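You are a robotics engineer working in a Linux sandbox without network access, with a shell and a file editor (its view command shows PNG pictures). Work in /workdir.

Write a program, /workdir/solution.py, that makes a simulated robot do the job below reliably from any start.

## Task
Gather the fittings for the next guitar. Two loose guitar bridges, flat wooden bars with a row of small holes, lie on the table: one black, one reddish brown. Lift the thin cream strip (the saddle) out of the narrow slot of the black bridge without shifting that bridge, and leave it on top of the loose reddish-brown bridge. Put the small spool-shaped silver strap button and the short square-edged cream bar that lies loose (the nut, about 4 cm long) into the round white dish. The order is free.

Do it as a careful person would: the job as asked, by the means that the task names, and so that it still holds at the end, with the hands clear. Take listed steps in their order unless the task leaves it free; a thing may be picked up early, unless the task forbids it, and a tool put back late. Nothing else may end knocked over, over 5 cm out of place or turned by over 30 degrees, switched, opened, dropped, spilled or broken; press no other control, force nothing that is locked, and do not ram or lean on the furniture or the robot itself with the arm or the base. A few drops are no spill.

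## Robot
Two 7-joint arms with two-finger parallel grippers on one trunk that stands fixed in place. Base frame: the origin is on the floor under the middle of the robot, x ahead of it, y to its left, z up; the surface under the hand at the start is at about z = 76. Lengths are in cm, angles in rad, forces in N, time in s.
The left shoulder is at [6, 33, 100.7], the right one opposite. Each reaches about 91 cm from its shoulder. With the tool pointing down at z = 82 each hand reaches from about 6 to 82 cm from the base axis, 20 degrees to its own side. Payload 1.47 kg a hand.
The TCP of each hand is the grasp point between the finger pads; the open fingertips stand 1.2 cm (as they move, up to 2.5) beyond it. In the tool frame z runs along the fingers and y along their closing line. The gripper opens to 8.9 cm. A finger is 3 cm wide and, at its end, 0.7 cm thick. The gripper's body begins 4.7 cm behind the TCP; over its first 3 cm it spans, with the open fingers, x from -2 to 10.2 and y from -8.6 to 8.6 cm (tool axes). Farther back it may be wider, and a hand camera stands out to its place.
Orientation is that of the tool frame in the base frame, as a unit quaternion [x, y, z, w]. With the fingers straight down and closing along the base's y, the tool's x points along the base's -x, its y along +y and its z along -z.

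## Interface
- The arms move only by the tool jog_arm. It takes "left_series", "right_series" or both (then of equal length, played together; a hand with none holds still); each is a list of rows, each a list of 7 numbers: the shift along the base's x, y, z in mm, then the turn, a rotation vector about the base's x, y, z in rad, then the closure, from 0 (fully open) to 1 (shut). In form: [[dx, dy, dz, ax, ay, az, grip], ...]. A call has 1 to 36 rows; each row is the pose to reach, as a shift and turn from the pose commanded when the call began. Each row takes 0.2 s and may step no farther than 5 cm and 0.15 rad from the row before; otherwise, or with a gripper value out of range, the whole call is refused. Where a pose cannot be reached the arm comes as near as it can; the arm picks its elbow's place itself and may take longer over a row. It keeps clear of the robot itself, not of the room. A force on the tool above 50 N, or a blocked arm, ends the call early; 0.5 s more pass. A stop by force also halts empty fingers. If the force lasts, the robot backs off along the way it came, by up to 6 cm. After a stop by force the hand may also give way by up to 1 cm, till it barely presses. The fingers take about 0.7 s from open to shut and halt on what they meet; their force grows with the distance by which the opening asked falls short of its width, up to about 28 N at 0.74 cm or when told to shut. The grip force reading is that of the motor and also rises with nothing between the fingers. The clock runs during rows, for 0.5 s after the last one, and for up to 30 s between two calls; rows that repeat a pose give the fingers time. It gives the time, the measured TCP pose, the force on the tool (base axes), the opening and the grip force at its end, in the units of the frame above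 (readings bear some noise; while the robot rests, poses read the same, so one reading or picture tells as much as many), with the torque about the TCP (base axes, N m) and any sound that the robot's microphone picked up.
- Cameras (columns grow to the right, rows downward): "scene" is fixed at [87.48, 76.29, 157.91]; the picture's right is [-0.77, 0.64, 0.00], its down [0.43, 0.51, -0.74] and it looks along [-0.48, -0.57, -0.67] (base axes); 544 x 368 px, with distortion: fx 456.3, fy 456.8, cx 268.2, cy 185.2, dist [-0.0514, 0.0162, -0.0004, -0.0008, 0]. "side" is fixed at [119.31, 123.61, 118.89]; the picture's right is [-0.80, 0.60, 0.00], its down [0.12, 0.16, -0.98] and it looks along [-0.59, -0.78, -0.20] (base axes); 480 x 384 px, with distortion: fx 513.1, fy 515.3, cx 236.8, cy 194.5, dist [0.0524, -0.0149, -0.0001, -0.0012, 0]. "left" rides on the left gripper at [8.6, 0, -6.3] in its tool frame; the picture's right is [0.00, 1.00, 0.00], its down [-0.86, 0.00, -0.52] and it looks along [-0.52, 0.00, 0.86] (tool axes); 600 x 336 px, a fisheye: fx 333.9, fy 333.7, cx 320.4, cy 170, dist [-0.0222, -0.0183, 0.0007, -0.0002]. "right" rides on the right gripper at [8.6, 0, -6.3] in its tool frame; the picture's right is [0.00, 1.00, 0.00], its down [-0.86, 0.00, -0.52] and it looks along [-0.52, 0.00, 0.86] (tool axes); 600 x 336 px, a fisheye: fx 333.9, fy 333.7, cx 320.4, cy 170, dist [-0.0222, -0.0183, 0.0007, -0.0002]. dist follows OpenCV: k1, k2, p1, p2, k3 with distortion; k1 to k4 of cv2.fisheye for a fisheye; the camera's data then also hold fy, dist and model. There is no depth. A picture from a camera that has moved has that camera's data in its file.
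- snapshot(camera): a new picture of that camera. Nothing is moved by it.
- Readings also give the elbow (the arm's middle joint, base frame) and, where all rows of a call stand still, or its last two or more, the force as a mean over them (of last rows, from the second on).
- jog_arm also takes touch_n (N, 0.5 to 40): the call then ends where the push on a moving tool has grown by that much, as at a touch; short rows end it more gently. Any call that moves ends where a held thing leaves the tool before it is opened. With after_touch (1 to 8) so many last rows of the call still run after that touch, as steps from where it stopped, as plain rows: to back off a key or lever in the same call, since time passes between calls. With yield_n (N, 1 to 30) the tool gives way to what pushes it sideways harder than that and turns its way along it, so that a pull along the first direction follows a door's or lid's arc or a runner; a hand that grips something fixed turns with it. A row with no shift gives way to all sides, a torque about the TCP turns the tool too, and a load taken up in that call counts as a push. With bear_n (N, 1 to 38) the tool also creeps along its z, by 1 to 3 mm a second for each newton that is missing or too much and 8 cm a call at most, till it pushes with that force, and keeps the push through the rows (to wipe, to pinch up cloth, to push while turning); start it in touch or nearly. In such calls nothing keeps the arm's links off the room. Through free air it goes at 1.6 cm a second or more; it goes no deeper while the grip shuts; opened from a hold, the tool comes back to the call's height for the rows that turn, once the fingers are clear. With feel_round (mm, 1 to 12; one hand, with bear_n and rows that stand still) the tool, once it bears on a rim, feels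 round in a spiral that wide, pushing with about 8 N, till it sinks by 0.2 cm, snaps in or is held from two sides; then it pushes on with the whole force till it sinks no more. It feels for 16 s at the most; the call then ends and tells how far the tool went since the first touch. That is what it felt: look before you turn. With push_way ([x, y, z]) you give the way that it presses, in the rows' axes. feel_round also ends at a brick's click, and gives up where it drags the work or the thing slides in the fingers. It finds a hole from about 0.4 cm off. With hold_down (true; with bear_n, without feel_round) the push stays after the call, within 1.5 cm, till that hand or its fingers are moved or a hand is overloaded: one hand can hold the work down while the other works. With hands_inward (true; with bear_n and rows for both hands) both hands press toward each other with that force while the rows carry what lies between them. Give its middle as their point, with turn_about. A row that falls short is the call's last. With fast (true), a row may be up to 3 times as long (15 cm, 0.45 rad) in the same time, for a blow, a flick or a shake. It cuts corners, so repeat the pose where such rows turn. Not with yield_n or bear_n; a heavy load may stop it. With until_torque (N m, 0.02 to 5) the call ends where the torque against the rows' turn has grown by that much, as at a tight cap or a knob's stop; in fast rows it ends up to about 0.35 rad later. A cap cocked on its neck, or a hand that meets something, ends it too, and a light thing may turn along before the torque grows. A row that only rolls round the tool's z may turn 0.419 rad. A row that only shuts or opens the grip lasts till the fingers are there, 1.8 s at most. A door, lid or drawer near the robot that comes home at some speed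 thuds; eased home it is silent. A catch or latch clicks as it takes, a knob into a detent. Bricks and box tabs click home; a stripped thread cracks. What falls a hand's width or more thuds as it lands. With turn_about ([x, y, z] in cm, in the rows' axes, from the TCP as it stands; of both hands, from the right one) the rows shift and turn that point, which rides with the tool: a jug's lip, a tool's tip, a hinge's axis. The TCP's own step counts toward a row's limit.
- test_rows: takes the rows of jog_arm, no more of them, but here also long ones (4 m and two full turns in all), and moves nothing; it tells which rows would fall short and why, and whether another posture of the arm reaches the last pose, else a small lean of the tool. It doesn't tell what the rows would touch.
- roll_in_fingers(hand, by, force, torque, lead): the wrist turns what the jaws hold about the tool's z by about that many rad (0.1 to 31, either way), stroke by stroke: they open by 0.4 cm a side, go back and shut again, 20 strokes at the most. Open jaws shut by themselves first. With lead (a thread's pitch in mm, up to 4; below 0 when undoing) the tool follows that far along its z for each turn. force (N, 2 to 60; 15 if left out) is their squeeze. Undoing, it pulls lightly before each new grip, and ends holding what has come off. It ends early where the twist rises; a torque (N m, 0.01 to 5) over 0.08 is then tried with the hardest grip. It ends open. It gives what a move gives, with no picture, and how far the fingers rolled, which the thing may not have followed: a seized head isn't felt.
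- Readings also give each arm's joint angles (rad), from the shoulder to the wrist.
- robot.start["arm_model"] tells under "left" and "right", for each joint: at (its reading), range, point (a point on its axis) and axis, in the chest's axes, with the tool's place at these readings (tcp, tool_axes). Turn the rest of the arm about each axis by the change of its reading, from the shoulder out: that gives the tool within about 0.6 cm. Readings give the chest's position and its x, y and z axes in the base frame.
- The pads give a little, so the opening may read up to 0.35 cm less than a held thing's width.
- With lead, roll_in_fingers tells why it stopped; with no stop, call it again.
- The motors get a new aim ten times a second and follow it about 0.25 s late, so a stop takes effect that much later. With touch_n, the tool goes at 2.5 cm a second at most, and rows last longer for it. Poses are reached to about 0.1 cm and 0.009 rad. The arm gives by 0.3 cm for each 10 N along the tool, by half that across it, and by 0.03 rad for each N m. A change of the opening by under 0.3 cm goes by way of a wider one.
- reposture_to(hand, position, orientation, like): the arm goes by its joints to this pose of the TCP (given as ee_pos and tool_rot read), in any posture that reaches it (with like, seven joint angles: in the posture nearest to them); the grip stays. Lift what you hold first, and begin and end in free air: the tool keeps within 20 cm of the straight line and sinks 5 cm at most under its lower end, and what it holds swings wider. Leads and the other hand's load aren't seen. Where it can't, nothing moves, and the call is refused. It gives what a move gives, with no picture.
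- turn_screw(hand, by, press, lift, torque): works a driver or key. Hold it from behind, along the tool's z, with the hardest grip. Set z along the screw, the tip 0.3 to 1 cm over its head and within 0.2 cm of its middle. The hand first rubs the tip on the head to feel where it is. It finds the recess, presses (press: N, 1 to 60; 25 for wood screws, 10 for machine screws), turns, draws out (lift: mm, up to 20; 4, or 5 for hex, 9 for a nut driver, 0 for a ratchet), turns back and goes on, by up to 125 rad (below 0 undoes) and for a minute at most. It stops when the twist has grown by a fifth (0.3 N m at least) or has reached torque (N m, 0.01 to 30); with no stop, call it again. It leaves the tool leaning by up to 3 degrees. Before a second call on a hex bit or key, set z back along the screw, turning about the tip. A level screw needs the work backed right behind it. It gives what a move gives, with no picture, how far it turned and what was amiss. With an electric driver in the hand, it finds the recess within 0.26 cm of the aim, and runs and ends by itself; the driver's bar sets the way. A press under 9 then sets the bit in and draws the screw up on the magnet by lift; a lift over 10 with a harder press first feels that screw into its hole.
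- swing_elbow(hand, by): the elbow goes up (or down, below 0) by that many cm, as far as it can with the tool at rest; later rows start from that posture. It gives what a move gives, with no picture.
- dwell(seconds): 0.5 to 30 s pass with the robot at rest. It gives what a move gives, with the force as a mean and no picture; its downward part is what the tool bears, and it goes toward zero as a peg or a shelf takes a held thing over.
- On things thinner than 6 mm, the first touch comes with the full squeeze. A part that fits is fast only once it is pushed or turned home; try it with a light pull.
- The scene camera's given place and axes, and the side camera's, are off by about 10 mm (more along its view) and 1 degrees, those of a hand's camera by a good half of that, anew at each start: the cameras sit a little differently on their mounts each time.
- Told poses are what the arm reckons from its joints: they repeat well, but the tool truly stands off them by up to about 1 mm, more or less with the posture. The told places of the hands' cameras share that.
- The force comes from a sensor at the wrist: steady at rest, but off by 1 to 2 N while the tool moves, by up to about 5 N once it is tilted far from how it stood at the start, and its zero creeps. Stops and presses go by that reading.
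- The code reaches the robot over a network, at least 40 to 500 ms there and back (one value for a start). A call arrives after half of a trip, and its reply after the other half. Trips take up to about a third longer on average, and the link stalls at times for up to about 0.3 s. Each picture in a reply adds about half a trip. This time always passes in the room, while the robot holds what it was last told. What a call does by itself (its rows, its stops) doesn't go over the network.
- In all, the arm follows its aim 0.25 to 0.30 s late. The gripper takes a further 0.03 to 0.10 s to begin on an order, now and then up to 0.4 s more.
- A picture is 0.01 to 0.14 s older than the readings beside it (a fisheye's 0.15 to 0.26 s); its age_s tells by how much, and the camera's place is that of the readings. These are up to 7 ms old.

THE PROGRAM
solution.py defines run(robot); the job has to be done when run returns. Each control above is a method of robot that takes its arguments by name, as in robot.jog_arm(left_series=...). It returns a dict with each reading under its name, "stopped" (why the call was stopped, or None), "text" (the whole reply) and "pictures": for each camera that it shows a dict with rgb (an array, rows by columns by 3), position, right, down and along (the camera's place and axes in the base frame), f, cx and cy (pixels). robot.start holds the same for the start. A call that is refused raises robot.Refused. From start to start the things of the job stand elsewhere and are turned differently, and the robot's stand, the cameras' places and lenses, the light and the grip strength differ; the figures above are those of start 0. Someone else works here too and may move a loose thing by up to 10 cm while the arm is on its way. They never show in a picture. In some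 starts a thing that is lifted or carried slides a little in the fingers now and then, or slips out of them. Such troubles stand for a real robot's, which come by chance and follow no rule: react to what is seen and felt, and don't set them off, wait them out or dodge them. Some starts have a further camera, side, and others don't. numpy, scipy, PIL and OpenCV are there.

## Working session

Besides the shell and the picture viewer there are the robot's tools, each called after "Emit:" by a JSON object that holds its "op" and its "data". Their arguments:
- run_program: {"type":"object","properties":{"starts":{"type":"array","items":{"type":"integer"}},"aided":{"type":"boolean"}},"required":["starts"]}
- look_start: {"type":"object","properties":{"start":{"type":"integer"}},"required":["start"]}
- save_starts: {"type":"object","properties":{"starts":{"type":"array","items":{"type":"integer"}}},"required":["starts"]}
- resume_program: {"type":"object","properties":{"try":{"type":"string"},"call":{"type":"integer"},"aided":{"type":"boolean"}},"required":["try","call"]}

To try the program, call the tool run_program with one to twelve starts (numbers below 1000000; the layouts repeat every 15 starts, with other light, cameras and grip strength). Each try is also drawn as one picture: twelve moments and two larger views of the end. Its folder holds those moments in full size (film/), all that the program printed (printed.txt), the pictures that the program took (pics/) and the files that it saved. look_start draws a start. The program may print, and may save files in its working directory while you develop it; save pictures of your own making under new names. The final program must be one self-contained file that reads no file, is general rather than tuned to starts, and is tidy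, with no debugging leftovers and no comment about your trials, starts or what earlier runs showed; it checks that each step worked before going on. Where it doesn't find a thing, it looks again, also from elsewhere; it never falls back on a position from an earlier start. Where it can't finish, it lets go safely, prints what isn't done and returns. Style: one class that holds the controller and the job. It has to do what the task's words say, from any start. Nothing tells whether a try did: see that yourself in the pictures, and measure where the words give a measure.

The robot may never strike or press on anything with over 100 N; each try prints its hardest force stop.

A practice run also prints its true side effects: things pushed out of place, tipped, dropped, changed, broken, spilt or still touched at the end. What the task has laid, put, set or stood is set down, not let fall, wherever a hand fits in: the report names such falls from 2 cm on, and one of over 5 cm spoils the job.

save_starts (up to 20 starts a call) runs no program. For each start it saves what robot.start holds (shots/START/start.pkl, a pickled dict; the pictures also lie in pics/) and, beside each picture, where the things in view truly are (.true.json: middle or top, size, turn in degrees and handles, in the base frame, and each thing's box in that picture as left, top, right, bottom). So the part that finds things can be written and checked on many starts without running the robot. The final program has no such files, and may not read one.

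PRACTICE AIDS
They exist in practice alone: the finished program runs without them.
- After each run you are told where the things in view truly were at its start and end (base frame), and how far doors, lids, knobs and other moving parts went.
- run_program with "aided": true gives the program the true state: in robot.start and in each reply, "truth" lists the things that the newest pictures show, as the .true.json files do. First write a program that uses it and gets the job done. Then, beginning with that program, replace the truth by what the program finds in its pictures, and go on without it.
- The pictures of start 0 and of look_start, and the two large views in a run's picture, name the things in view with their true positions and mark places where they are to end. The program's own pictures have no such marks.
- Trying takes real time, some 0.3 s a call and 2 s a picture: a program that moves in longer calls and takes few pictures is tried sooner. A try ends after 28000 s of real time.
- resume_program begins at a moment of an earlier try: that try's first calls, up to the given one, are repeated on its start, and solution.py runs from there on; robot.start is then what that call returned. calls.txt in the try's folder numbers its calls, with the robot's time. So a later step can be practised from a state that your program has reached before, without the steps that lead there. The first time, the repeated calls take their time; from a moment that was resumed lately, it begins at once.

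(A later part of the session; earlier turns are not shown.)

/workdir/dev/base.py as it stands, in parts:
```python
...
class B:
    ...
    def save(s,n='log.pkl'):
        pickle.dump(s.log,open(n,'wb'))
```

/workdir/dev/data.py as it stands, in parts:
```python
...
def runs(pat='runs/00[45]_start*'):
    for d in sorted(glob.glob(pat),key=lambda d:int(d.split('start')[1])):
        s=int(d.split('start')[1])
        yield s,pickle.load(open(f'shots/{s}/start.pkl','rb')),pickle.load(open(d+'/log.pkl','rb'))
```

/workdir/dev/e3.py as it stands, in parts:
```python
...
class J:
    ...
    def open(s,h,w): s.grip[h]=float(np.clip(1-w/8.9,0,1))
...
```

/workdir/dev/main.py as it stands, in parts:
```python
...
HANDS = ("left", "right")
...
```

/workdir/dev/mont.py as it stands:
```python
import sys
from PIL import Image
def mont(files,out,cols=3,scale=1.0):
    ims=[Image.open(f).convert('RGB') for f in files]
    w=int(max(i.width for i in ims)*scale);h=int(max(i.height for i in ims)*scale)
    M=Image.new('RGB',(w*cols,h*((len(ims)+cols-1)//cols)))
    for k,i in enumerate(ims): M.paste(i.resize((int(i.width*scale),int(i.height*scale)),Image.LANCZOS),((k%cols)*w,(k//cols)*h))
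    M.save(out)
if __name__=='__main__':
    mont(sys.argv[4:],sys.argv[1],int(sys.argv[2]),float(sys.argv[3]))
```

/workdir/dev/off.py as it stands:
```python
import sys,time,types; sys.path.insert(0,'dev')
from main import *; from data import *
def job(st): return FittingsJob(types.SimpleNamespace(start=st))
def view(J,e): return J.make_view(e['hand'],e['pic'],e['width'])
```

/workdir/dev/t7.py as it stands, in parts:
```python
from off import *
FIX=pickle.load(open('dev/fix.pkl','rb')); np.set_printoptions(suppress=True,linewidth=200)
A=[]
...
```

```bash
cd /workdir; sed -n 262,560p dev/main.py
```

```text
            z = self.aim[hand][2]
            if z < expected + 0.3 or (last is not None and last - z < 0.15):  # an early touch must repeat
                break
            last = z
        return z

    # ------------------------------------------------------------------ routes

    def beyond_bench(self, point):
        return not self.bench.any() or point[0] > GRID[self.bench][:, 0].max()

    def map_bench(self, views):
        plans = [self.chart(view, GRID.mean((0, 1)), np.ptp(GRID, axis=(0, 1)) / 2, TABLE, res=1.0) for view in views]
        wood = np.zeros_like(self.bench)
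        for plan in plans:
            like = likeness(plan.tone, WOOD, 0.11) > 0.5
            if like.any():
                wood |= like & (plan.tone[..., 0] > np.median(plan.tone[like][:, 0]) - 0.35)
        labels, count = ndimage.label(ndimage.binary_opening(wood | self.bench, iterations=2))
        if count:
            cells = np.argwhere(labels == 1 + np.bincount(labels.ravel())[1:].argmax())[:, ::-1].astype(np.int32)
            self.bench = cv2.fillConvexPoly(np.zeros(wood.shape, np.uint8), cv2.convexHull(cells), 1) > 0

    def carry_route(self, hand, goal, avoid_dish):
        """Corners of a short way that keeps a load over the bench or the table behind it."""
        support = self.bench | (GRID[..., 0] >= GRID[self.bench][:, 0].max(initial=0))
        cost = 1 + 6 * np.clip(1 - ndimage.distance_transform_edt(support) / 7, 0, 1) ** 2 + 20 * ~support
        cost += 100 * ~self.reaches(hand, GRID)
        if avoid_dish and "dish" in self.known:
            cost += 4 * np.clip((9 - distance(GRID, self.known["dish"].xy)) / 3, 0, 1)
        index = np.arange(cost.size).reshape(cost.shape)
        links = []
        for di, dj in ((0, 1), (1, 0), (1, 1), (1, -1), (1, 2), (2, 1), (1, -2), (2, -1)):
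            a, b = index[:-2, 2:-2].ravel(), np.roll(index, (-di, -dj), (0, 1))[:-2, 2:-2].ravel()
            links.append(np.c_[np.hypot(di, dj) * (cost.flat[a] + cost.flat[b]), a, b])
        weight, a, b = np.vstack(links).T
        graph = sparse.csr_matrix((weight, (a.astype(int), b.astype(int))), (cost.size, cost.size))
        cells = [distance(GRID, self.aim[hand]).argmin()]
        before = dijkstra(graph, False, distance(GRID, goal).argmin(), return_predecessors=True)[1]
        while before[cells[-1]] >= 0:
            cells.append(before[cells[-1]])
        return cv2.approxPolyDP(GRID.reshape(-1, 2)[cells].astype(np.float32), 2.0, False)[1:-1, 0]

    def free_spot(self, near, hands):
        """A bare place on the bench that the hands reach."""
        room = ndimage.distance_transform_edt(self.bench)
        for name, thing in self.known.items():
            if not self.held or name != self.held.item:
                stretch = np.linspace(-6, 6, 7) * (name == "rosewood")
                for point in placed(np.r_[thing.xy, thing.yaw or 0], np.c_[stretch, 0 * stretch])[0]:
                    room = np.minimum(room, distance(GRID, point) - (3.5 if name == GOALS.get("nut") else 2.5))
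        for hand in hands:
            room = np.minimum(room, 2 * (self.reach(hand) - distance(GRID, self.shoulder[hand])))
        return GRID.reshape(-1, 2)[(np.minimum(room, 7) - 0.03 * distance(GRID, near)).argmax()]

    # ------------------------------------------------------------------ cameras

    def look(self, hand):
        return self.make_view(hand, self.robot.snapshot(camera=hand)["pictures"][hand], self.opening(hand))

    @staticmethod
    def make_view(hand, picture, opening):
        return SimpleNamespace(
            hand=hand, opening=opening, rgb=np.asarray(picture["rgb"], np.float32),
            told=(np.array(picture["position"]), np.c_[picture["right"], picture["down"], picture["along"]]),
            focal=np.array([picture["f"], picture["fy"]]), centre=np.array([picture["cx"], picture["cy"]]),
            bend=np.r_[np.array(picture["dist"])[::-1], 1])

    @staticmethod
    def corrected(place, fix):
        return place[0] + place[1] @ fix[:3], place[1] @ Rotation.from_rotvec(fix[3:]).as_matrix()

    def eye(self, view):
        return self.corrected(view.told, self.camera_fix[view.hand])

    def eye_in_tool(self, view):
        return self.corrected(self.mount[view.hand], self.camera_fix[view.hand])

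    @staticmethod
    def pixels(view, eye, points):
        q = (np.asarray(points) - eye[0]) @ eye[1]
        r = np.hypot(q[..., 0], q[..., 1]) + 1e-9
        angle = np.minimum(np.arctan2(r, q[..., 2]), 1.4)
        return view.centre + view.focal * q[..., :2] * (angle * np.polyval(view.bend, angle ** 2) / r)[..., None]

    @staticmethod
    def rays(view, pixels):
        p = (pixels - view.centre) / view.focal
        angle = bent = np.linalg.norm(p, axis=-1, keepdims=True) + 1e-9
        for _ in range(8):
            angle = bent / np.polyval(view.bend, angle ** 2)
        return np.concatenate([p * np.sin(angle) / bent, np.cos(angle)], -1)

    def unhidden(self, view, margin):
        """The pixels that show neither the fingers nor what they hold."""
        mask = (view.rgb.max(2) > 0).astype(np.uint8)
        half, tip = view.opening / 2, fingertip(view.opening)
        boxes = [(1.5, (side * half, side * (half + thick)), (tip - front, tip - back)) for side in (-1, 1)
                 for thick, front, back in ((FINGER_THICK, 0, 2.2), (1.3, 1.9, 5), (2.2, 4.2, 6))]
        if self.held and self.held.hand == view.hand:
            boxes.append((self.held.overhang, (-half, half), (tip + self.held.below, tip - 1)))
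        for length, ys, zs in boxes:
            corners = [(x, y, z) for x in (-length, length) for y in ys for z in zs]
            outline = self.pixels(view, self.eye_in_tool(view), corners).round().astype(np.int32)
            cv2.fillConvexPoly(mask, cv2.convexHull(outline), 0)
        return cv2.erode(mask, np.ones((2 * margin + 1,) * 2, np.uint8))

    def tones(self, hand, rgb):
        """Log brightness and the two colour ratios, freed of the camera's cast."""
        r, g, b = np.moveaxis(np.log(rgb + 8), -1, 0)
        cast = self.colour_cast[hand]
        return np.dstack([(r + g + b) / 3, r - g - cast[0], g - b - cast[1]]).astype(np.float32)

    def chart(self, view, centre, half, z, yaw=0.0, res=None, margin=4):
        """The view as seen from straight above, true to scale for things at the height z."""
        eye = self.eye(view)
        height = eye[0][2] - z
        res = res or float(np.clip(height / 330, 0.05, 0.1))
        u, v = (np.arange(-int(h / res), int(h / res) + 1) * res for h in np.broadcast_to(half, 2))
        xy = np.asarray(centre)[:2] + u[None, :, None] * axis(yaw) + v[:, None, None] * axis(yaw + np.pi / 2)
        at = self.pixels(view, eye, np.dstack([xy, np.full(xy.shape[:2], z)])).astype(np.float32)
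        rgb = cv2.remap(view.rgb, at, None, cv2.INTER_LINEAR, borderMode=cv2.BORDER_REPLICATE)
        rgb = cv2.GaussianBlur(rgb, (0, 0), 0.7)
        seen = (cv2.remap(self.unhidden(view, margin), at, None, cv2.INTER_NEAREST) > 0) & (distance(xy, eye[0]) < 1.6 * height)
        tone = self.tones(view.hand, rgb)
        tone[~seen] = np.nan
        return SimpleNamespace(rgb=rgb, tone=tone, seen=seen, xy=xy, u=u, v=v, res=res, z=z, eye=eye[0])

    @staticmethod
    def sample(plan, image, xy):
        """Values of one of an unturned chart's images at sets of points; NaN where hidden."""
        at = ((xy - plan.xy[0, 0]) / plan.res).astype(np.float32)
        return np.concatenate([cv2.remap(image, at[k:k + 20000], None, cv2.INTER_LINEAR, borderValue=(np.nan,) * 4)
                               for k in range(0, len(at), 20000)])

    # ------------------------------------------------------------------ calibration

    def survey(self, hand, poses):
        if not self.held:
            self.set_opening(hand, LOOK_OPENING)
        views = []
        for pose in poses:
            self.fly(hand, np.array(pose, float))
            views.append(self.look(hand))
        return views

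    def take_hand(self, hand):
        """Clears the other arm away and, the first time, calibrates this one's camera."""
        self.park(HANDS[1 - HANDS.index(hand)])
        if hand not in self.overview:
            views = self.survey(hand, SURVEY[hand])
            self.calibrate(views)
            self.balance_colours(views)
            self.map_bench(views)
            self.overview[hand] = views

    def balance_colours(self, views):
        hand = views[0].hand
        rgb = np.vstack([cv2.blur(view.rgb, (5, 5))[::4, ::4] for view in views])
        tints = self.tones(hand, rgb)[(rgb.min(2) > 50) & (rgb.max(2) < 245)][:, 1:]
        wood = WOOD
        for radius in (0.14, 0.1, 0.07, 0.05):
            near = distance(tints, wood) < radius
            if near.sum() > 200:
                wood = np.median(tints[near], 0)
        self.colour_cast[hand] += wood - WOOD

    def matching_rays(self, views, search):
        """Rays, in each camera's axes, to the spots of the table that two views share."""
        eyes = [self.eye(view) for view in views]
        middle = np.mean([place[:2] + axes[:2, 2] * (TABLE - place[2]) / axes[2, 2] for place, axes in eyes], 0)
        plans = [self.chart(view, middle, 30, TABLE, res=0.1, margin=4 + search // 2) for view in views]
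        first, second = (cv2.GaussianBlur(np.sqrt(plan.rgb.mean(2)), (0, 0), 0.7) for plan in plans)
        span = search + 10
        both = np.pad((plans[0].seen & plans[1].seen)[span:-span, span:-span], span).astype(np.uint8)
        corners = cv2.goodFeaturesToTrack(first, 200, 0.004, 8, mask=cv2.erode(both, np.ones((21, 21))), blockSize=9)
        spots = []
        for u, v in [] if corners is None else corners[:, 0].astype(int):
            fit = cv2.matchTemplate(second[v - span:v + span + 1, u - span:u + span + 1],
                                    first[v - 10:v + 11, u - 10:u + 11], cv2.TM_CCOEFF_NORMED)
            j, i = np.unravel_index(fit.argmax(), fit.shape)
            if fit[j, i] > 0.85 and 0 < i < 2 * search and 0 < j < 2 * search:
                top = fit[j - 1:j + 2, i - 1:i + 2]
                down, right = np.gradient(top)
                mixed = (right[2, 1] - right[0, 1]) / 2
                sharpness = -np.array([[np.diff(top[1], 2)[0], mixed], [mixed, np.diff(top[:, 1], 2)[0]]])
                if np.linalg.eigvalsh(sharpness)[0] > 0.012:
                    shift = np.array([i, j]) - search + np.linalg.solve(sharpness, [right[1, 1], down[1, 1]])
                    spots.append([(u, v), (u, v) + shift])
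        xy = plans[0].xy[0, 0] + plans[0].res * np.reshape(spots, (-1, 2, 2))
        points = np.dstack([xy, np.full(xy.shape[:2], TABLE)])
        return [(points[:, k] - place) @ axes for k, (place, axes) in enumerate(eyes)]

    def finger_rays(self, views):
        """Rays to the two fingers' outer edges and tips, which stay dark in all views; or None."""
        grey, view = np.max([view.rgb.mean(2) for view in views], 0), views[0]
        inward = view.opening / 2 + FINGER_THICK / 2

        def edge(line):
            """Where a line of pixels goes from light to dark."""
            k = int(np.argmax(line < line.min() + 35))
            if k < 5 or k + 3 >= len(line) or line[k - 5] < line.min() + 60:
                return np.nan
            return k - 4.5 + np.clip((line[k - 4:k + 3] - line[k + 3]) / (line[k - 5] - line[k + 3]), 0, 1).sum()

        marks = []
        for side in (-1, 1):
            u, v = self.pixels(view, self.eye_in_tool(view), (FINGER_FRONT, side * inward, fingertip(view.opening))).astype(int)
            tip = v - 30 + edge(cv2.blur(grey, (5, 1))[v - 30:v + 30, u - 12:u + 13].min(1))
            if np.isnan(tip):
                return None
            rows, columns = int(tip) + np.arange(7, 23, 3), u + side * np.arange(40, -15, -1)
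            outer = [(columns[0] - side * edge(grey[row - 1:row + 2, columns].mean(0)), row) for row in rows]
            marks.append([(outer[0][0] - side * 7, tip)] + outer)
        return self.rays(view, np.array(marks)) if np.isfinite(marks).all() else None

    def finger_errors(self, view, rays, fix):
        """How far the fingers seem off the tool's midline, off their known spread and off their known tip."""
        place, axes = self.corrected(self.mount[view.hand], fix)
        ways = rays @ axes.T
        points = place + ways * (FINGER_FRONT - place[0]) / ways[..., :1]
        left, right = points[:, 1:, 1].mean(1)
        return np.array([(left + right) / 2, (right - left - view.opening) / 2 - FINGER_THICK,
                         points[:, 0, 2].mean() - fingertip(view.opening)])

    def calibrate(self, views):
        """Finds how the camera really sits on the hand, so that all views agree about the table."""
        hand = views[0].hand

        def residuals(fix, pairs, fingers, slack):
            parts = [fix / np.repeat([0.6, 0.01], 3)]
            for pair, rays in pairs:
                hits, slopes = [], []
                for view, ray in zip(pair, rays):
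                    place, axes = self.corrected(view.told, fix)
                    ways = ray @ axes.T
                    slopes.append(ways[:, :2] / ways[:, 2:])
                    hits.append(place[:2] + slopes[-1] * (TABLE - place[2]))
                gap, shear = hits[0] - hits[1], slopes[1] - slopes[0]
                size = np.linalg.norm(shear, axis=1) + 1e-9
                parts.append((gap[:, 0] * shear[:, 1] - gap[:, 1] * shear[:, 0]) / size / (0.04 * slack))
                parts.append((gap * shear).sum(1) / size / (np.hypot(0.04, 0.12 * size) * slack))  # may be height
            if fingers is not None:
                parts.append(np.repeat(self.finger_errors(views[0], fingers, fix) / [0.02, 0.04, 0.06] / slack, [100, 10, 40]))
            return np.concatenate(parts)

        for search, slacks in ((28, (20, 6, 2)), (8, (6, 2, 1))):
            pairs = [((a, b), self.matching_rays((a, b), search)) for k, a in enumerate(views) for b in views[:k]]
            fingers = self.finger_rays(views)
            for slack in slacks:
                self.camera_fix[hand] = least_squares(residuals, self.camera_fix[hand], loss="cauchy",
                                                      x_scale=np.repeat([1, 0.03], 3), args=(pairs, fingers, slack)).x

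    # ------------------------------------------------------------------ finding things

    def bar_guesses(self, plan, length, width):
        """Poses of a bar that has one of the chart's straight edges for a long side."""
        light = np.log(plan.rgb + 8)
        guesses = [np.zeros((0, 3))]
        for image in (light[..., 2] * 100 - 305, (light[..., 0] - light[..., 1]) * 400 + 100):
            lines = cv2.createLineSegmentDetector().detect(np.clip(image, 0, 255).astype(np.uint8))[0]
            for a, b in [] if lines is None else plan.xy[0, 0] + lines.reshape(-1, 2, 2) * plan.res:
                size, middle = distance(a, b), (a + b) / 2
                if size > 0.22 * length and np.isfinite(self.sample(plan, plan.tone, np.array([[a, middle, b]]))).any():
                    yaw, slack = np.arctan2(*(b - a)[::-1]), abs(length - size) / 2 + 0.3
                    local = [(t, side * (width / 2 + extra)) for t in np.arange(-slack, slack, 0.1 + length / 70)
                             for side in (-1, 1) for extra in (0, 0.12)]
                    guesses.append(np.c_[placed(np.r_[middle, yaw], local)[0], np.full(len(local), yaw)])
        return np.vstack(guesses)

    def bar_scores(self, plan, poses, kind):
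        """0 to 1: the bar's colour inside its outline, and something else all round it."""
        length, width, _ = BARS[kind]
        gap = 1.6 * plan.res + 0.012 * length + 0.03 * width
        inset = min(gap, width / 2)
        border = np.array([(t * (length / 2 - 0.3), s * width / 2, 0, s) for s in (-1, 1) for t in np.linspace(-1, 1, 10)]
                          + [(s * length / 2, t * (width - inset), s, 0) for s in (-1, 1) for t in (-0.25, 0, 0.25)])
        depth = np.where(border[:, 2:3] != 0, 1.6 * gap, inset)
        inner = self.sample(plan, plan.tone, placed(poses, border[:, :2] - border[:, 2:] * depth))
        outer = self.sample(plan, plan.tone, placed(poses, border[:, :2] + border[:, 2:] * np.maximum(depth, gap)))
        if kind == "rosewood":
            fit = np.minimum(1.5 * likeness(inner, ROSE, 0.15), 1)
            contrast = 1 - likeness(outer, ROSE, 0.13) * np.exp(-((outer - inner)[..., 0] / 0.9) ** 2)
        else:
            uneven = inner[..., 0] - mean_seen(inner[..., 0])[:, None]
            fit = likeness(inner, CREAM, 0.12) * np.exp(-(uneven / 0.25) ** 2)
            step = np.maximum(inner - outer, [0, -9, -9]) * [1, 2, 2]
            contrast = 1 - 1 / (1 + (step ** 2).sum(-1) / 0.13 ** 2)
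        sides, ends = contrast[:, :20].reshape(-1, 2, 10), (contrast * fit)[:, 20:].reshape(-1, 2, 3)
        end_seen = np.isfinite(ends).sum(2) > 1
        end_score = np.where(end_seen, mean_seen(ends), 0.6).min(1) * end_seen.any(1)
        enough_seen = np.clip(np.isfinite(sides).mean((1, 2)) / 0.25 - 1, 0, 1)
        return mean_seen(sides).prod(1) ** 0.75 * np.sqrt(end_score) * mean_seen(fit) * enough_seen

    def fit_edges(self, view, pose, kind, z):
        """Centres a bar's pose between its edges, to a fraction of a pixel."""
        length, width, _ = BARS[kind]
        for _ in range(2):
            plan = self.chart(view, pose, (length / 2 + 0.8, width / 2 + 0.6), z, pose[2], 0.025)
```

```bash
cd /workdir; sed -n 560,800p dev/main.py
```

```text
            plan = self.chart(view, pose, (length / 2 + 0.8, width / 2 + 0.6), z, pose[2], 0.025)
            u, v, tone = plan.u, plan.v, np.dstack([np.exp(plan.tone[..., 0] - 5), plan.tone[..., 1:]])
            middles = []
            for columns in np.array_split(np.nonzero(abs(u) < length / 2 - 0.3)[0], 12):
                slope, edges = np.gradient(tone[:, columns].mean(1), axis=0), []
                for side in (-1, 1):
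                    near = abs(v - side * width / 2) < 0.2 + 0.04 * width
                    weight = np.maximum(-side * slope[near, 0], 0) ** 2 if width < 0.5 else (slope[near] ** 2).sum(1)
                    edges.append(weight @ v[near] / (weight.sum() + 1e-12))
                if np.isfinite(edges).all():
                    middles.append((u[columns].mean(), np.mean(edges)))
            if len(middles) < 4:
                break
            along, across = np.array(middles).T
            turn, offset = least_squares(lambda p: p[0] * along + p[1] - across, [0, np.median(across)],
                                         loss="cauchy", f_scale=0.02).x
            slope = (np.gradient(tone[abs(v - np.clip(offset, -0.3, 0.3)) < 0.3 * width].mean(0), axis=0) ** 2).sum(1)
            windows = [(side, abs(u - side * length / 2) < 0.45) for side in (-1, 1)]
            shifts = [u[near][slope[near].argmax()] - side * length / 2 for side, near in windows if np.isfinite(slope[near]).all()]
            pose = np.r_[placed(pose, [(np.mean(shifts or [0]), offset)])[0, 0], pose[2] + turn]
        return pose

    def find_bars(self, view, kind, centre, half, base=0.0):
        length, width, height = BARS[kind]
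        plan = self.chart(view, centre, np.add(half, length / 2 + 1), TABLE + base + height)
        guesses = self.bar_guesses(plan, length, width)
        if not len(guesses):
            return []
        nudges = np.mgrid[-2:2:5j, -1:1:5j, -1:1:5j].reshape(3, -1).T
        ring = [(t * (length / 2 + 0.6), side * (width / 2 + 0.8)) for t in np.linspace(-1, 1, 9) for side in (-1, 1)]
        found = []
        for pose in peaks(guesses, self.bar_scores(plan, guesses, kind), width / 2 + 1.5, 8):
            for size in (0.16, 0.07):
                poses = np.c_[placed(pose, nudges[:, :2] * size)[0], pose[2] + nudges[:, 2] * size * 2.5 / length]
                scores = self.bar_scores(plan, poses, kind)
                pose = poses[scores.argmax()]
            if scores.max() > 0.15:
                around = self.sample(plan, plan.tone, placed(pose, ring))[0]
                pose = self.fit_edges(view, pose, kind, plan.z)
                found.append(SimpleNamespace(
                    kind=kind, xy=pose[:2], yaw=pose[2], base=TABLE + base, top=plan.z, score=scores.max(),
                    on_wood=mean_seen(np.maximum(likeness(around, WOOD, 0.11), likeness(around, ROSE, 0.13)))))
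        return found

    def hole_row(self, view, saddle, lifted=0.0):
        """0 to 1: how plainly a bridge's row of six holes runs beside the saddle's place."""
        plan = self.chart(view, saddle.xy, 6, saddle.base + lifted)
        light = plan.tone[..., 0].copy()
        row = np.array([(k * HOLE_PITCH / 2, 0) for k in range(-6, 7)])
        shifts = [(t, side * HOLE_ASIDE + s) for side in (-1, 1) for t in np.linspace(-0.4, 0.4, 9) for s in (-0.15, 0, 0.15)]
        values = self.sample(plan, light, placed(np.r_[saddle.xy, saddle.yaw], row + np.array(shifts)[:, None]))
        depth = np.clip((np.minimum(values[:, :-1:2], values[:, 2::2]) - values[:, 1::2]) / 0.2, -1, 1)
        return max(0.0, (np.nansum(depth, 1) / np.maximum(np.isfinite(depth).sum(1), 3)).max())

    def find_dish(self, view, centre, half):
        """Looks for the rim: a colourless ring that is lighter than both its sides."""
        plan = self.chart(view, centre, np.add(half, RIM + 1), TABLE + DISH_HEIGHT)
        white = np.log(cv2.GaussianBlur(plan.rgb.min(2), (0, 0), 0.06 / plan.res) + 8)
        white[~plan.seen] = np.nan
        plain = likeness(plan.tone, [-0.02, 0.01], 0.15).astype(np.float32)
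        ways = axis(np.linspace(0, 2 * np.pi, 24, endpoint=False))

        def scores_at(centres):
            inner, rim, outer = (self.sample(plan, white, centres[:, None] + r * ways) for r in (RIM - 0.5, RIM, RIM + 0.5))
            ridge = (np.clip((rim - inner) / 0.2, -1, 1) + np.clip((rim - outer) / 0.2, -1, 1)) / 2
            ridge *= self.sample(plan, plain, centres[:, None] + RIM * ways)
            return mean_seen(ridge) * np.clip(np.isfinite(ridge).mean(1) / 0.25 - 1, 0, 1)

        stride = int(0.3 / plan.res)
        centres, nudges = plan.xy[::stride, ::stride].reshape(-1, 2), np.mgrid[-3:4, -3:4].reshape(2, -1).T
        found = []
        for xy in peaks(centres, scores_at(centres), 2, 3):
            for size in (0.1, 0.04):
                scores = scores_at(xy + nudges * size)
                weight = np.exp((scores - scores.max()) / 0.02)
                xy = xy + size * weight @ nudges / weight.sum()
            found.append(SimpleNamespace(kind="dish", xy=xy, yaw=None, top=plan.z, score=scores.max()))
        return found

    @staticmethod
    def spool_shape(yaw, slope):
        """Chart points on a button, and just outside its outline, seen at a slope; yaw None: stood on end."""
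        length, diameter = BUTTON
        angles = np.linspace(0, 2 * np.pi, 24, endpoint=False)
        if yaw is None:
            along, side, up = np.eye(3)[[2, 0, 1]]
        else:
            along, side, up = np.r_[axis(yaw), 0], np.r_[axis(yaw + np.pi / 2), 0], np.array([0, 0, 1])
        round_it = axis(angles[::2]) @ np.array([side, up])
        body = np.vstack([t * along + r * round_it for t, r in ((-1, 0.6), (-0.5, 0.2), (0, 0.5), (0.5, 0.2), (1, 0.6))])
        normals = np.c_[axis(angles), -axis(angles) @ slope]
        lengthwise = normals @ along
        outward = normals - np.outer(lengthwise, along)
        outward /= np.linalg.norm(outward, axis=1, keepdims=True) + 1e-9
        rim = np.outer(np.tanh(4 * lengthwise), along) * length / 2 + outward * diameter / 2
        return body[:, :2] - np.outer(body[:, 2], slope), rim[:, :2] - np.outer(rim[:, 2], slope) + 0.2 * axis(angles)

    def find_button(self, view, centre, half, base=0.0):
        """Fits the spool's outline to small colourless patches of dark and glint that stand out from the ground."""
        plan = self.chart(view, centre, np.add(half, 3), TABLE + base + BUTTON[1] / 2)
        small = cv2.resize(plan.rgb, None, fx=plan.res / 0.25, fy=plan.res / 0.25, interpolation=cv2.INTER_AREA)
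        ground = cv2.resize(cv2.medianBlur(small.astype(np.uint8), 21), plan.rgb.shape[1::-1]).astype(np.float32)
        change = plan.tone - self.tones(view.hand, ground)
        odd = (1 - np.exp(-((change / [0.55, 0.16, 0.16]) ** 2).sum(-1) ** 1.5)).astype(np.float32)
        weight = np.nan_to_num(odd * np.where(change[..., 0] < 0, 1, 0.4) * likeness(plan.tone, [0, 0.05], 0.3))
        spot = cv2.GaussianBlur(weight, (0, 0), 0.5 / plan.res) - cv2.GaussianBlur(weight, (0, 0), 1.5 / plan.res)
        nudges = np.mgrid[-4:5, -4:5].reshape(2, -1).T

        def best_fit(xy, size, yaws):
            fits, centres = [], (xy + nudges * size)[:, None]
            for yaw in yaws:
                body, outline = self.spool_shape(yaw, (xy - plan.eye[:2]) / (plan.z - plan.eye[2]))
                inside, outside = (self.sample(plan, odd, centres + points) for points in (body, outline))
                scores = np.nan_to_num(inside).mean(1) - np.nan_to_num(outside, nan=0.4).mean(1) - 0.06 * (yaw is None)
                fits.append((scores.max(), centres[scores.argmax(), 0], yaw, body, outline))
            return max(fits, key=lambda fit: fit[0])

        found = []
        for xy in peaks(plan.xy[spot > 0.1], spot[spot > 0.1], 2, 12):
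            _, xy, yaw, _, _ = best_fit(xy, 0.15, [None, *np.radians(np.arange(0, 180, 12))])
            score, xy, yaw, body, outline = best_fit(xy, 0.04, [None] if yaw is None else yaw + np.radians(np.arange(-12, 13, 2)))
            tone, shade = (self.sample(plan, image, (xy + body)[None])[0] for image in (plan.tone, change))
            if score > 0.15 and np.isfinite(tone).mean() > 0.8:
                dark, glint = np.nanpercentile(shade[:, 0], [20, 97])
                score = min(score / 0.7, 1) * likeness(np.nanmedian(tone, 0), [0, 0.05], 0.3)
                score *= np.clip((glint - dark) / 0.7, 0, 1) * np.clip(-dark / 0.5, 0, 1)
                around = self.sample(plan, plan.tone, (xy + 1.4 * outline)[None])[0]
                found.append(SimpleNamespace(
                    kind="button", xy=xy, yaw=yaw, base=TABLE + base, top=TABLE + base + BUTTON[yaw is not None],
                    score=score, on_wood=mean_seen(likeness(around, WOOD, 0.11))))
        return found

    def find(self, name, view, centre, half):
        """Candidates for a thing, best first, weighed by what they lie on."""
        lost = self.known.get(name) if name in self.handled else None
        if name == "dish":
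            found = self.find_dish(view, centre, half)
        elif name == "button":
            found = self.find_button(view, centre, half)
        elif name == "saddle":
            found = self.find_bars(view, "seated", centre, half, EBONY_TOP)
            for kind in ("flat", "upright") if lost else ():
                found += self.find_bars(view, kind, centre, half)
        else:
            found = self.find_bars(view, name, centre, half)
        for thing in found:
            if thing.kind == "seated":
                thing.score *= min(1, 0.2 + self.hole_row(view, thing)) * (1 - 0.7 * thing.on_wood)
            elif name in GOALS:
                may_lie_elsewhere = lost and thing.kind != "upright" and distance(thing.xy, lost.xy) < 15
                thing.score *= np.interp(thing.on_wood, [0.15, 0.55], [0.9 if may_lie_elsewhere else 0.45, 1])
                if "dish" in self.known and distance(thing.xy, self.known["dish"].xy) < RIM + 0.4:
                    thing.score *= 0.5
        return sorted(found, key=lambda thing: -thing.score)

    def guesses(self, name, hand):
        """Places to try for a thing: where it was last, what the first views show, then fresh views."""
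        if name in self.known:
            yield self.known[name]
        other = HANDS[1 - HANDS.index(hand)]
        rounds = [(hand, None), (hand, SURVEY), (hand, WIDER_SURVEY)]
        if name in self.known:
            del rounds[0]
        if not self.held:
            rounds += [(other, SURVEY), (other, WIDER_SURVEY)]
        for hand, poses in rounds:
            self.take_hand(hand)
            views = self.survey(hand, poses[hand]) if poses else self.overview[hand]
            yield from self.candidates(name, views)[:3]

    def candidates(self, name, views):
        found = [thing for view in views for thing in self.find(name, view, self.eye(view)[0], 38)]
        best = []
        for thing in sorted(found, key=lambda thing: -thing.score):
            if thing.score > LIKELY and any(distance(thing.xy, self.shoulder[h]) < self.reach(h) + 5 for h in HANDS):
                if all(distance(thing.xy, other.xy) > 3 for other in best):
                    best.append(thing)
        return best

    def hand_for(self, name, xy):
        if self.held:
            return self.held.hand
        usual, other = HANDS if name in ("saddle", "rosewood") else HANDS[::-1]
        return usual if self.reaches(usual, xy) or not self.reaches(other, xy) else other

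    def yaws_for(self, hand, xy, yaw):
        """Hand yaws along a thing. Beyond the bench, where tall things stand, the camera keeps to the near side."""
        if yaw is None:
            return [self.easy_yaw(hand, xy)]
        yaws = [yaw, yaw + np.pi]
        return [y for y in yaws if np.cos(y) > -0.35] if self.beyond_bench(xy) else yaws

    def look_closely(self, hand, thing):
        """A view from above the thing, with the hand turned along it."""
        ahead, above = {"rosewood": (-1.5, 14), "lost": (0, 14), "seated": (0, 10)}.get(thing.kind, (3, 10))
        if not self.held:
            self.set_opening(hand, LOOK_OPENING)
        self.fly(hand, *[np.r_[thing.xy + ahead * axis(yaw), thing.top + above, yaw]
                         for yaw in self.yaws_for(hand, thing.xy, thing.yaw)])
        return self.look(hand)

    @staticmethod
    def same_place(a, b, tolerance):
        turned = a.yaw is not None and b.yaw is not None and abs(wrap(a.yaw - b.yaw, np.pi)) > 0.3
        return distance(a.xy, b.xy) < tolerance and not turned and (a.yaw is None) == (b.yaw is None)

    def locate(self, name):
        """Finds a thing and confirms it from close by. Gives the hand now over it and its view."""
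        for guess in self.guesses(name, self.hand_for(name, self.known[name].xy) if name in self.known
                                  else self.hand_for(name, GRID.mean((0, 1)) * (1, 0))):
            for _ in range(3):
                hand = self.hand_for(name, guess.xy)
                self.take_hand(hand)
                view = self.look_closely(hand, guess)
                found = self.find(name, view, guess.xy, 13)
                if not found or found[0].score < LIKELY:
                    break
                if found[0].score > SURE and self.same_place(found[0], guess, 1.5):
                    self.known[name] = found[0]
                    return hand, view
                guess = found[0]
        raise LookupError(f"the {name} was not found")

    # ------------------------------------------------------------------ picking and placing

    def base_under(self, thing):
        """The height of what a loose thing lies on: the rosewood bridge or the table."""
        bridge = self.known.get("rosewood")
        if bridge and thing.kind != "seated":
            along, across = abs(placed([0, 0, -bridge.yaw], [thing.xy - bridge.xy])[0, 0])
            if along < 8.5 and across < 2:
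                return TABLE + (ROSEWOOD_TOP if along < 6 else 0.5)
        return thing.base

    def grips(self, item, thing):
        """Ways to take a thing: those clear of its neighbours first, the plain one across its middle before others."""
        length, width = BUTTON if item == "button" else BARS[thing.kind][:2]
        options = [(0.0, 0.0, width)]
        if thing.kind != "seated" and thing.yaw is not None:
            options += [(0.0, np.pi / 2, length)] + [(side * (length / 2 - 0.3), 0.0, width) for side in (-1, 1)]
        grips = []
```

```bash
cd /workdir; ls runs/005_start10 runs/005_start10/pics; python3 dev/mont.py /tmp/m.png 2 1.3 start0/pics/000_scene.png runs/005_start10/pics/$(ls runs/005_start10/pics | grep left.png | sed -n 2p) runs/005_start10/pics/$(ls runs/005_start10/pics | grep left.png | sed -n 3p) runs/005_start10/pics/$(ls runs/005_start10/pics | grep left.png | sed -n 4p); cat dev/e3.py | head -150; nproc
```

```text
runs/005_start10:
calls.txt
dev.txt
film
film.png
log.pkl
pics
printed.txt
solution.py

runs/005_start10/pics:
000_left.json
000_left.png
000_right.json
000_right.png
000_scene.json
000_scene.png
000_side.json
000_side.png
004_right.json
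004_right.png
008_right.json
008_right.png
012_right.json
012_right.png
015_right.json
015_right.png
018_right.json
018_right.png
027_right.json
027_right.png
030_right.json
030_right.png
040_right.json
040_right.png
044_right.json
044_right.png
046_right.json
046_right.png
055_right.json
055_right.png
058_right.json
058_right.png
068_right.json
068_right.png
073_left.json
073_left.png
076_left.json
076_left.png
080_left.json
080_left.png
084_left.json
084_left.png
086_left.json
086_left.png
095_left.json
095_left.png
100_left.json
100_left.png
108_left.json
108_left.png
import pickle, time
import numpy as np
from scipy.spatial.transform import Rotation as Rot
TIP=2.5
_f=open('dev.txt','w')
_p=print
def print(*a): _p(*a,file=_f,flush=True)
def wrap(a): return (a+np.pi)%(2*np.pi)-np.pi
def ax(a): return np.array([np.cos(a),np.sin(a)])
class Lost(Exception): pass
class J:
    def __init__(s,robot):
        s.r=robot; s.now=robot.start; s.log=[]; s.T={}
        s.sh={h:np.array(robot.start['arm_model'][h]['point'][0][:2]) for h in('left','right')}
        s.sign={'left':1,'right':-1}
        s.aim={h:s.meas(h) for h in s.sh}; s.grip={h:0.0 for h in s.sh}
        s.note(robot.start)
        for h in s.sh: s.log.append(dict(tag='start',hand=h,pic=robot.start['pictures'][h],truth=dict(s.T),width=s.now[h+'_width'],tcp=s.now[h+'_ee_pos']))
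    def note(s,r):
        for t in r.get('truth',[]):
            o=s.T.get(t['name'])
            if t['name'] in('bone saddle','bone nut','strap button','glue dish','rosewood bridge','ebony bridge'):
                if o and np.linalg.norm(np.subtract(o['centre'],t['centre']))>0.25: print('   TRUTH',s.now['time_s'],t['name'],o['centre'],o['yaw'],'->',t['centre'],t['yaw'],t['tilt'])
                s.T[t['name']]=t
    def meas(s,h):
        R=Rot.from_quat(s.now[h+'_tool_rot']).as_matrix()
        return np.r_[s.now[h+'_ee_pos'],np.arctan2(-R[1,0],-R[0,0])]
    def rows(s,h,P):
        d=np.array(P)-s.aim[h]
        return [[10*a[0],10*a[1],10*a[2],0.,0.,a[3],s.grip[h]] for a in d.tolist()]
    def jog(s,h,P,**kw):
        for k in range(0,len(P),36):
            Q=np.array(P[k:k+36]); a0=s.aim[h]
            s.now=s.r.jog_arm(**{h+'_series':s.rows(h,Q)},**kw)
            m=s.meas(h); aim=Q[-1].copy()
            if s.now['stopped']:
                Z=np.r_[[a0],Q]; t=np.linspace(0,len(Z)-1,50*len(Z)); Z=np.array([np.interp(t,np.arange(len(Z)),Z[:,i]) for i in range(4)]).T
                e=Z-m; e[:,3]=10*wrap(e[:,3]); aim=Z[np.argmin((e**2).sum(1))]
            if np.linalg.norm(aim[:3]-m[:3])>0.4 or abs(wrap(aim[3]-m[3]))>0.04:
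                print('   OFF',aim.round(2),m.round(2),s.now['text'][-100:].replace('\n',' '),s.now.keys()); m[3]=aim[3]+wrap(m[3]-aim[3]); aim=m
            s.aim[h]=aim
            if s.now['stopped']:
                if 'as much as was asked' not in s.now['stopped']: print('   STOP',s.now['time_s'],m.round(2),s.now[h+'_width'],s.now['stopped'])
                return s.now['stopped']
    def go(s,h,*W,speed=3.0):
        P=[];a=s.aim[h]
        for w in W:
            w=s.clamp(h,w); n=int(max(2,np.ceil(np.linalg.norm((w-a)[:3])/speed),np.ceil(abs(w[3]-a[3])/0.09)))
            P+=[a+(w-a)*(1-np.cos(np.pi*k/n))/2 for k in range(1,n+1)]; a=w
        return s.jog(h,P)
    def clamp(s,h,w):
        w=np.array(w,float); d=w[:2]-s.sh[h]; r=7.6+np.sqrt(64.3**2-(w[2]+24.7-100.7)**2)
        w[:2]=s.sh[h]+d*min(1,r/np.linalg.norm(d)); return w
    def az(s,h,p): d=np.array(p[:2])-s.sh[h]; return np.arctan2(d[1],d[0])
    def turn(s,h,p,yaws,via=()):
        a=s.aim[h]; phi=s.sign[h]*s.now[h+'_joint angles'][6]-(s.az(h,p)-s.az(h,a))
        C=[]
        for y in yaws:
            for k in(-1,0,1):
                d=wrap(y-a[3])+2*np.pi*k
                if abs(phi+d)<3.4: C.append((abs(d)*0.3+3*max(0,abs(phi+d)-2.3),a[3]+d,phi+d))
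        for c,y,f in sorted(C):
            r=s.r.test_rows(**{h+'_series':s.rows(h,list(via)+[np.r_[p,y]])})
            if 'every row' in r['text']: return y
            print('   TEST',h,np.round(p,1),round(y,2),round(f,2),r['text'])
        return sorted(C)[0][1]
    def snap(s,h,tag):
        r=s.r.snapshot(camera=h); s.note(r)
        s.log.append(dict(tag=tag,hand=h,pic=r['pictures'][h],truth=dict(s.T),width=s.now[h+'_width'],tcp=s.now[h+'_ee_pos']))
    def true(s,n): t=s.T[n]; return np.r_[t['centre'],np.radians(t['yaw'])]
    def open(s,h,w): s.grip[h]=float(np.clip(1-w/8.9,0,1))
    def touch(s,h,z):
        a=s.aim[h]; n=int(np.ceil((a[2]-z)/0.12))
        s.jog(h,[np.r_[a[:2],a[2]+(z-a[2])*k/n,a[3]] for k in range(1,n+1)],touch_n=2.0)
    def pick(s,h,n,w,lift):
        for i in range(4):
            t=s.true(n); ys=[t[3],t[3]+np.pi]
            if n=='bone saddle' and t[0]>66 and t[1]>8: ys=[min(ys,key=lambda y:abs(wrap(y)))]
            s.open(h,w); z=t[2]+10.5
            y=s.turn(h,np.r_[t[:2],z],ys); a=s.aim[h]
            s.go(h,np.r_[a[:2],max(a[2],z),a[3]],np.r_[t[:2],max(a[2],z),y],np.r_[t[:2],z,y]); s.snap(h,'look '+n)
            if np.linalg.norm(s.true(n)-t)>0.3: continue
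            s.go(h,np.r_[t[:2],t[2]+TIP+2.5,y]); s.snap(h,'hover '+n)
            if np.linalg.norm(s.true(n)-t)>0.3: continue
            s.go(h,np.r_[t[:2],t[2]+TIP+0.6,y],speed=1); s.touch(h,76+TIP-0.3)
            print('touch',n,s.now[h+'_ee_pos'],s.now[h+'_joint angles'])
            s.jog(h,[s.aim[h]+[0,0,lift,0]]); s.grip[h]=1.0; s.jog(h,[s.aim[h]])
            w0=s.now[h+'_width']; ff=s.now[h+'_finger_force']
            st=s.go(h,s.aim[h]+[0,0,0.8,0],speed=0.2) or s.go(h,np.r_[t[:2],76+TIP+(4.8 if 'saddle' in n else 4.4),y],speed=1)
            s.snap(h,'held '+n); print('held',n,s.now['time_s'],w0,ff,s.now[h+'_width'])
            if s.now[h+'_width']>0.15: return
    def put(s,h,n,tn,off):
        for i in range(3):
            t=s.true(tn); a=s.aim[h]; via=[]
            if 'saddle' in n and a[0]>66 and a[1]>8: via=[s.clamp(h,np.r_[a[0]-3,a[1]-15,a[2],a[3]-0.6])]
            ys=[t[3],t[3]+np.pi] if 'saddle' in n else ([s.dy,s.dy+np.pi] if hasattr(s,'dy') else [a[3]+s.az(h,t)-s.az(h,a)])
            y=s.turn(h,np.r_[t[:2],a[2]],ys,via)
            if 'nut' in n: s.dy=y
            st=s.go(h,*via,np.r_[t[:2],a[2],y],speed=1.5); s.snap(h,'over '+n)
            print('over',n,s.now['time_s'],s.now[h+'_width'],s.now[h+'_ee_pos'],s.T[n]['centre'],s.T[n]['yaw'],s.T[n]['tilt'],s.now[h+'_joint angles'])
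            if s.now[h+'_width']<0.15: raise Lost()
            if np.linalg.norm(s.true(tn)-t)<0.3: break
        p=t[:2]+off*ax(getattr(s,'dy',0)+np.pi/2)
        s.go(h,np.r_[p,a[2],y]); s.go(h,np.r_[p,76+TIP+2.4,y],speed=1); s.touch(h,76+TIP)
        print('set',n,s.now[h+'_ee_pos'],s.now[h+'_width'])
        s.open(h,s.now[h+'_width']+0.6); s.jog(h,[s.aim[h]])
        s.go(h,s.aim[h]+[0,0,4,0],speed=0.7); s.go(h,s.aim[h]+[0,0,5,0]); s.snap(h,'done '+n)
    def survey(s,h,W):
        for x,y,z,yaw in W:
            s.go(h,np.r_[x,y,z,s.turn(h,[x,y,z],[yaw])]); s.snap(h,'survey')
    def park(s,h):
        a=s.aim[h]; p=np.r_[s.sh[h]+[32,(1 if h=='left' else -1)*18],104]
        s.go(h,np.r_[a[:2],max(a[2],96),a[3]],np.r_[p,a[3]+s.az(h,p)-s.az(h,a)])
    def job(s):
        s.park('left')
        s.open('right',3)
        s.survey('right',[(36,-14,104,-0.3),(54,-4,100,-1.3),(60,-18,96,-2.4)])
        for n,w,off in(('bone nut',2.5,-0.6),('strap button',3.1,0.5)):
            for i in range(3):
                try: s.pick('right',n,w,0.1); s.put('right',n,'glue dish',off); break
                except Lost: s.go('right',s.aim['right']+[0,0,8,0]); s.snap('right','lost '+n)
        s.park('right')
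        s.open('left',1.3)
        s.survey('left',[(52,6,102,-2.6),(64,20,100,-1.6),(64,20,100,-0.6)])
        for i in range(3):
            try: s.pick('left','bone saddle',1.4,0.04); s.put('left','bone saddle','rosewood bridge',0); break
            except Lost: s.go('left',s.aim['left']+[0,0,8,0]); s.snap('left','lost saddle')
        s.park('left')
def run(robot):
    j=J(robot)
    try: j.job()
    finally: pickle.dump(j.log,open('log.pkl','wb'))
2
```

View /tmp/m.png

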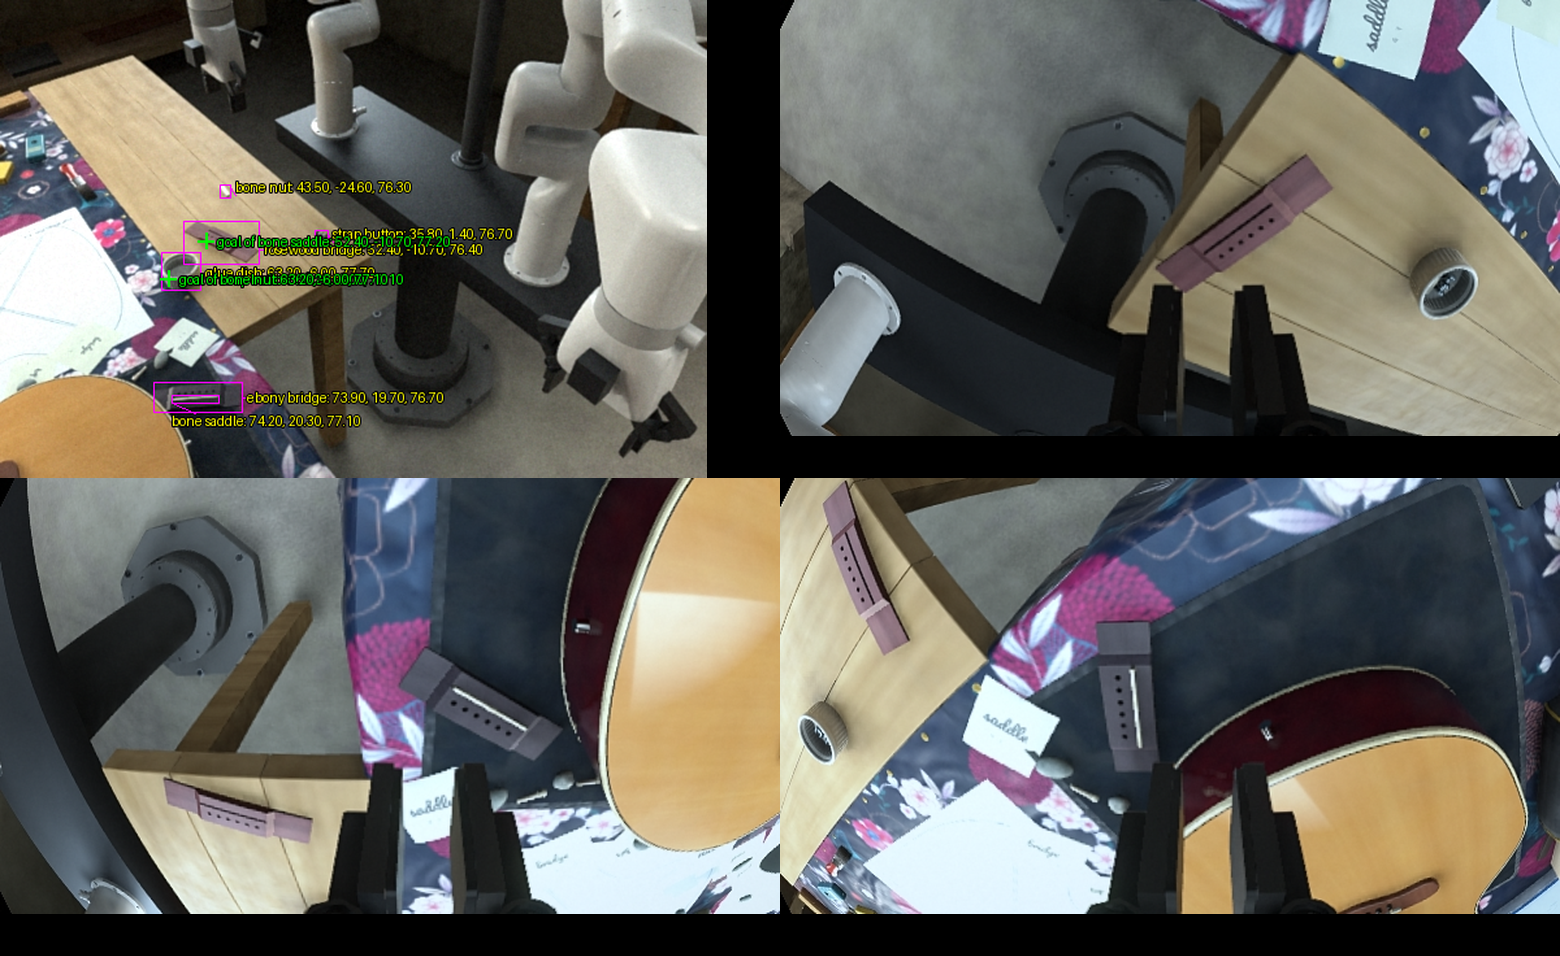

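```bash
cd /workdir; cat > dev/t8.py <<'E'
from off import *
from PIL import Image
FIX=pickle.load(open('dev/fix.pkl','rb')); np.set_printoptions(suppress=True,linewidth=200)
T=[]
for s,st,L in runs():
    if s not in (10,13,14,0,7,9): continue
    J=job(st); J.camera_fix=FIX[s]
    for h in HANDS:
        vs=[view(J,e) for e in L if e['hand']==h and e['tag']=='survey']
        g=np.max([v.rgb.mean(2) for v in vs],0)
        im=cv2.resize(np.clip(g[180:290,240:400],0,255).astype(np.uint8),None,fx=2,fy=2,interpolation=cv2.INTER_NEAREST)
        cv2.putText(im,f'{s} {h}',(5,15),0,0.5,0)
        T.append(im)
Image.fromarray(np.vstack([np.hstack(T[k:k+4]) for k in range(0,12,4)])).save('/tmp/m.png')
E
python3 dev/t8.py
```

```text
Traceback (most recent call last):
  File "/workdir/dev/t8.py", line 14, in <module>
    Image.fromarray(np.vstack([np.hstack(T[k:k+4]) for k in range(0,12,4)])).save('/tmp/m.png')
                    ~~~~~~~~~^^^^^^^^^^^^^^^^^^^^^^^^^^^^^^^^^^^^^^^^^^^^^^
ValueError: all the input array dimensions except for the concatenation axis must match exactly, but along dimension 1, the array at index 0 has size 1280 and the array at index 2 has size 640
```

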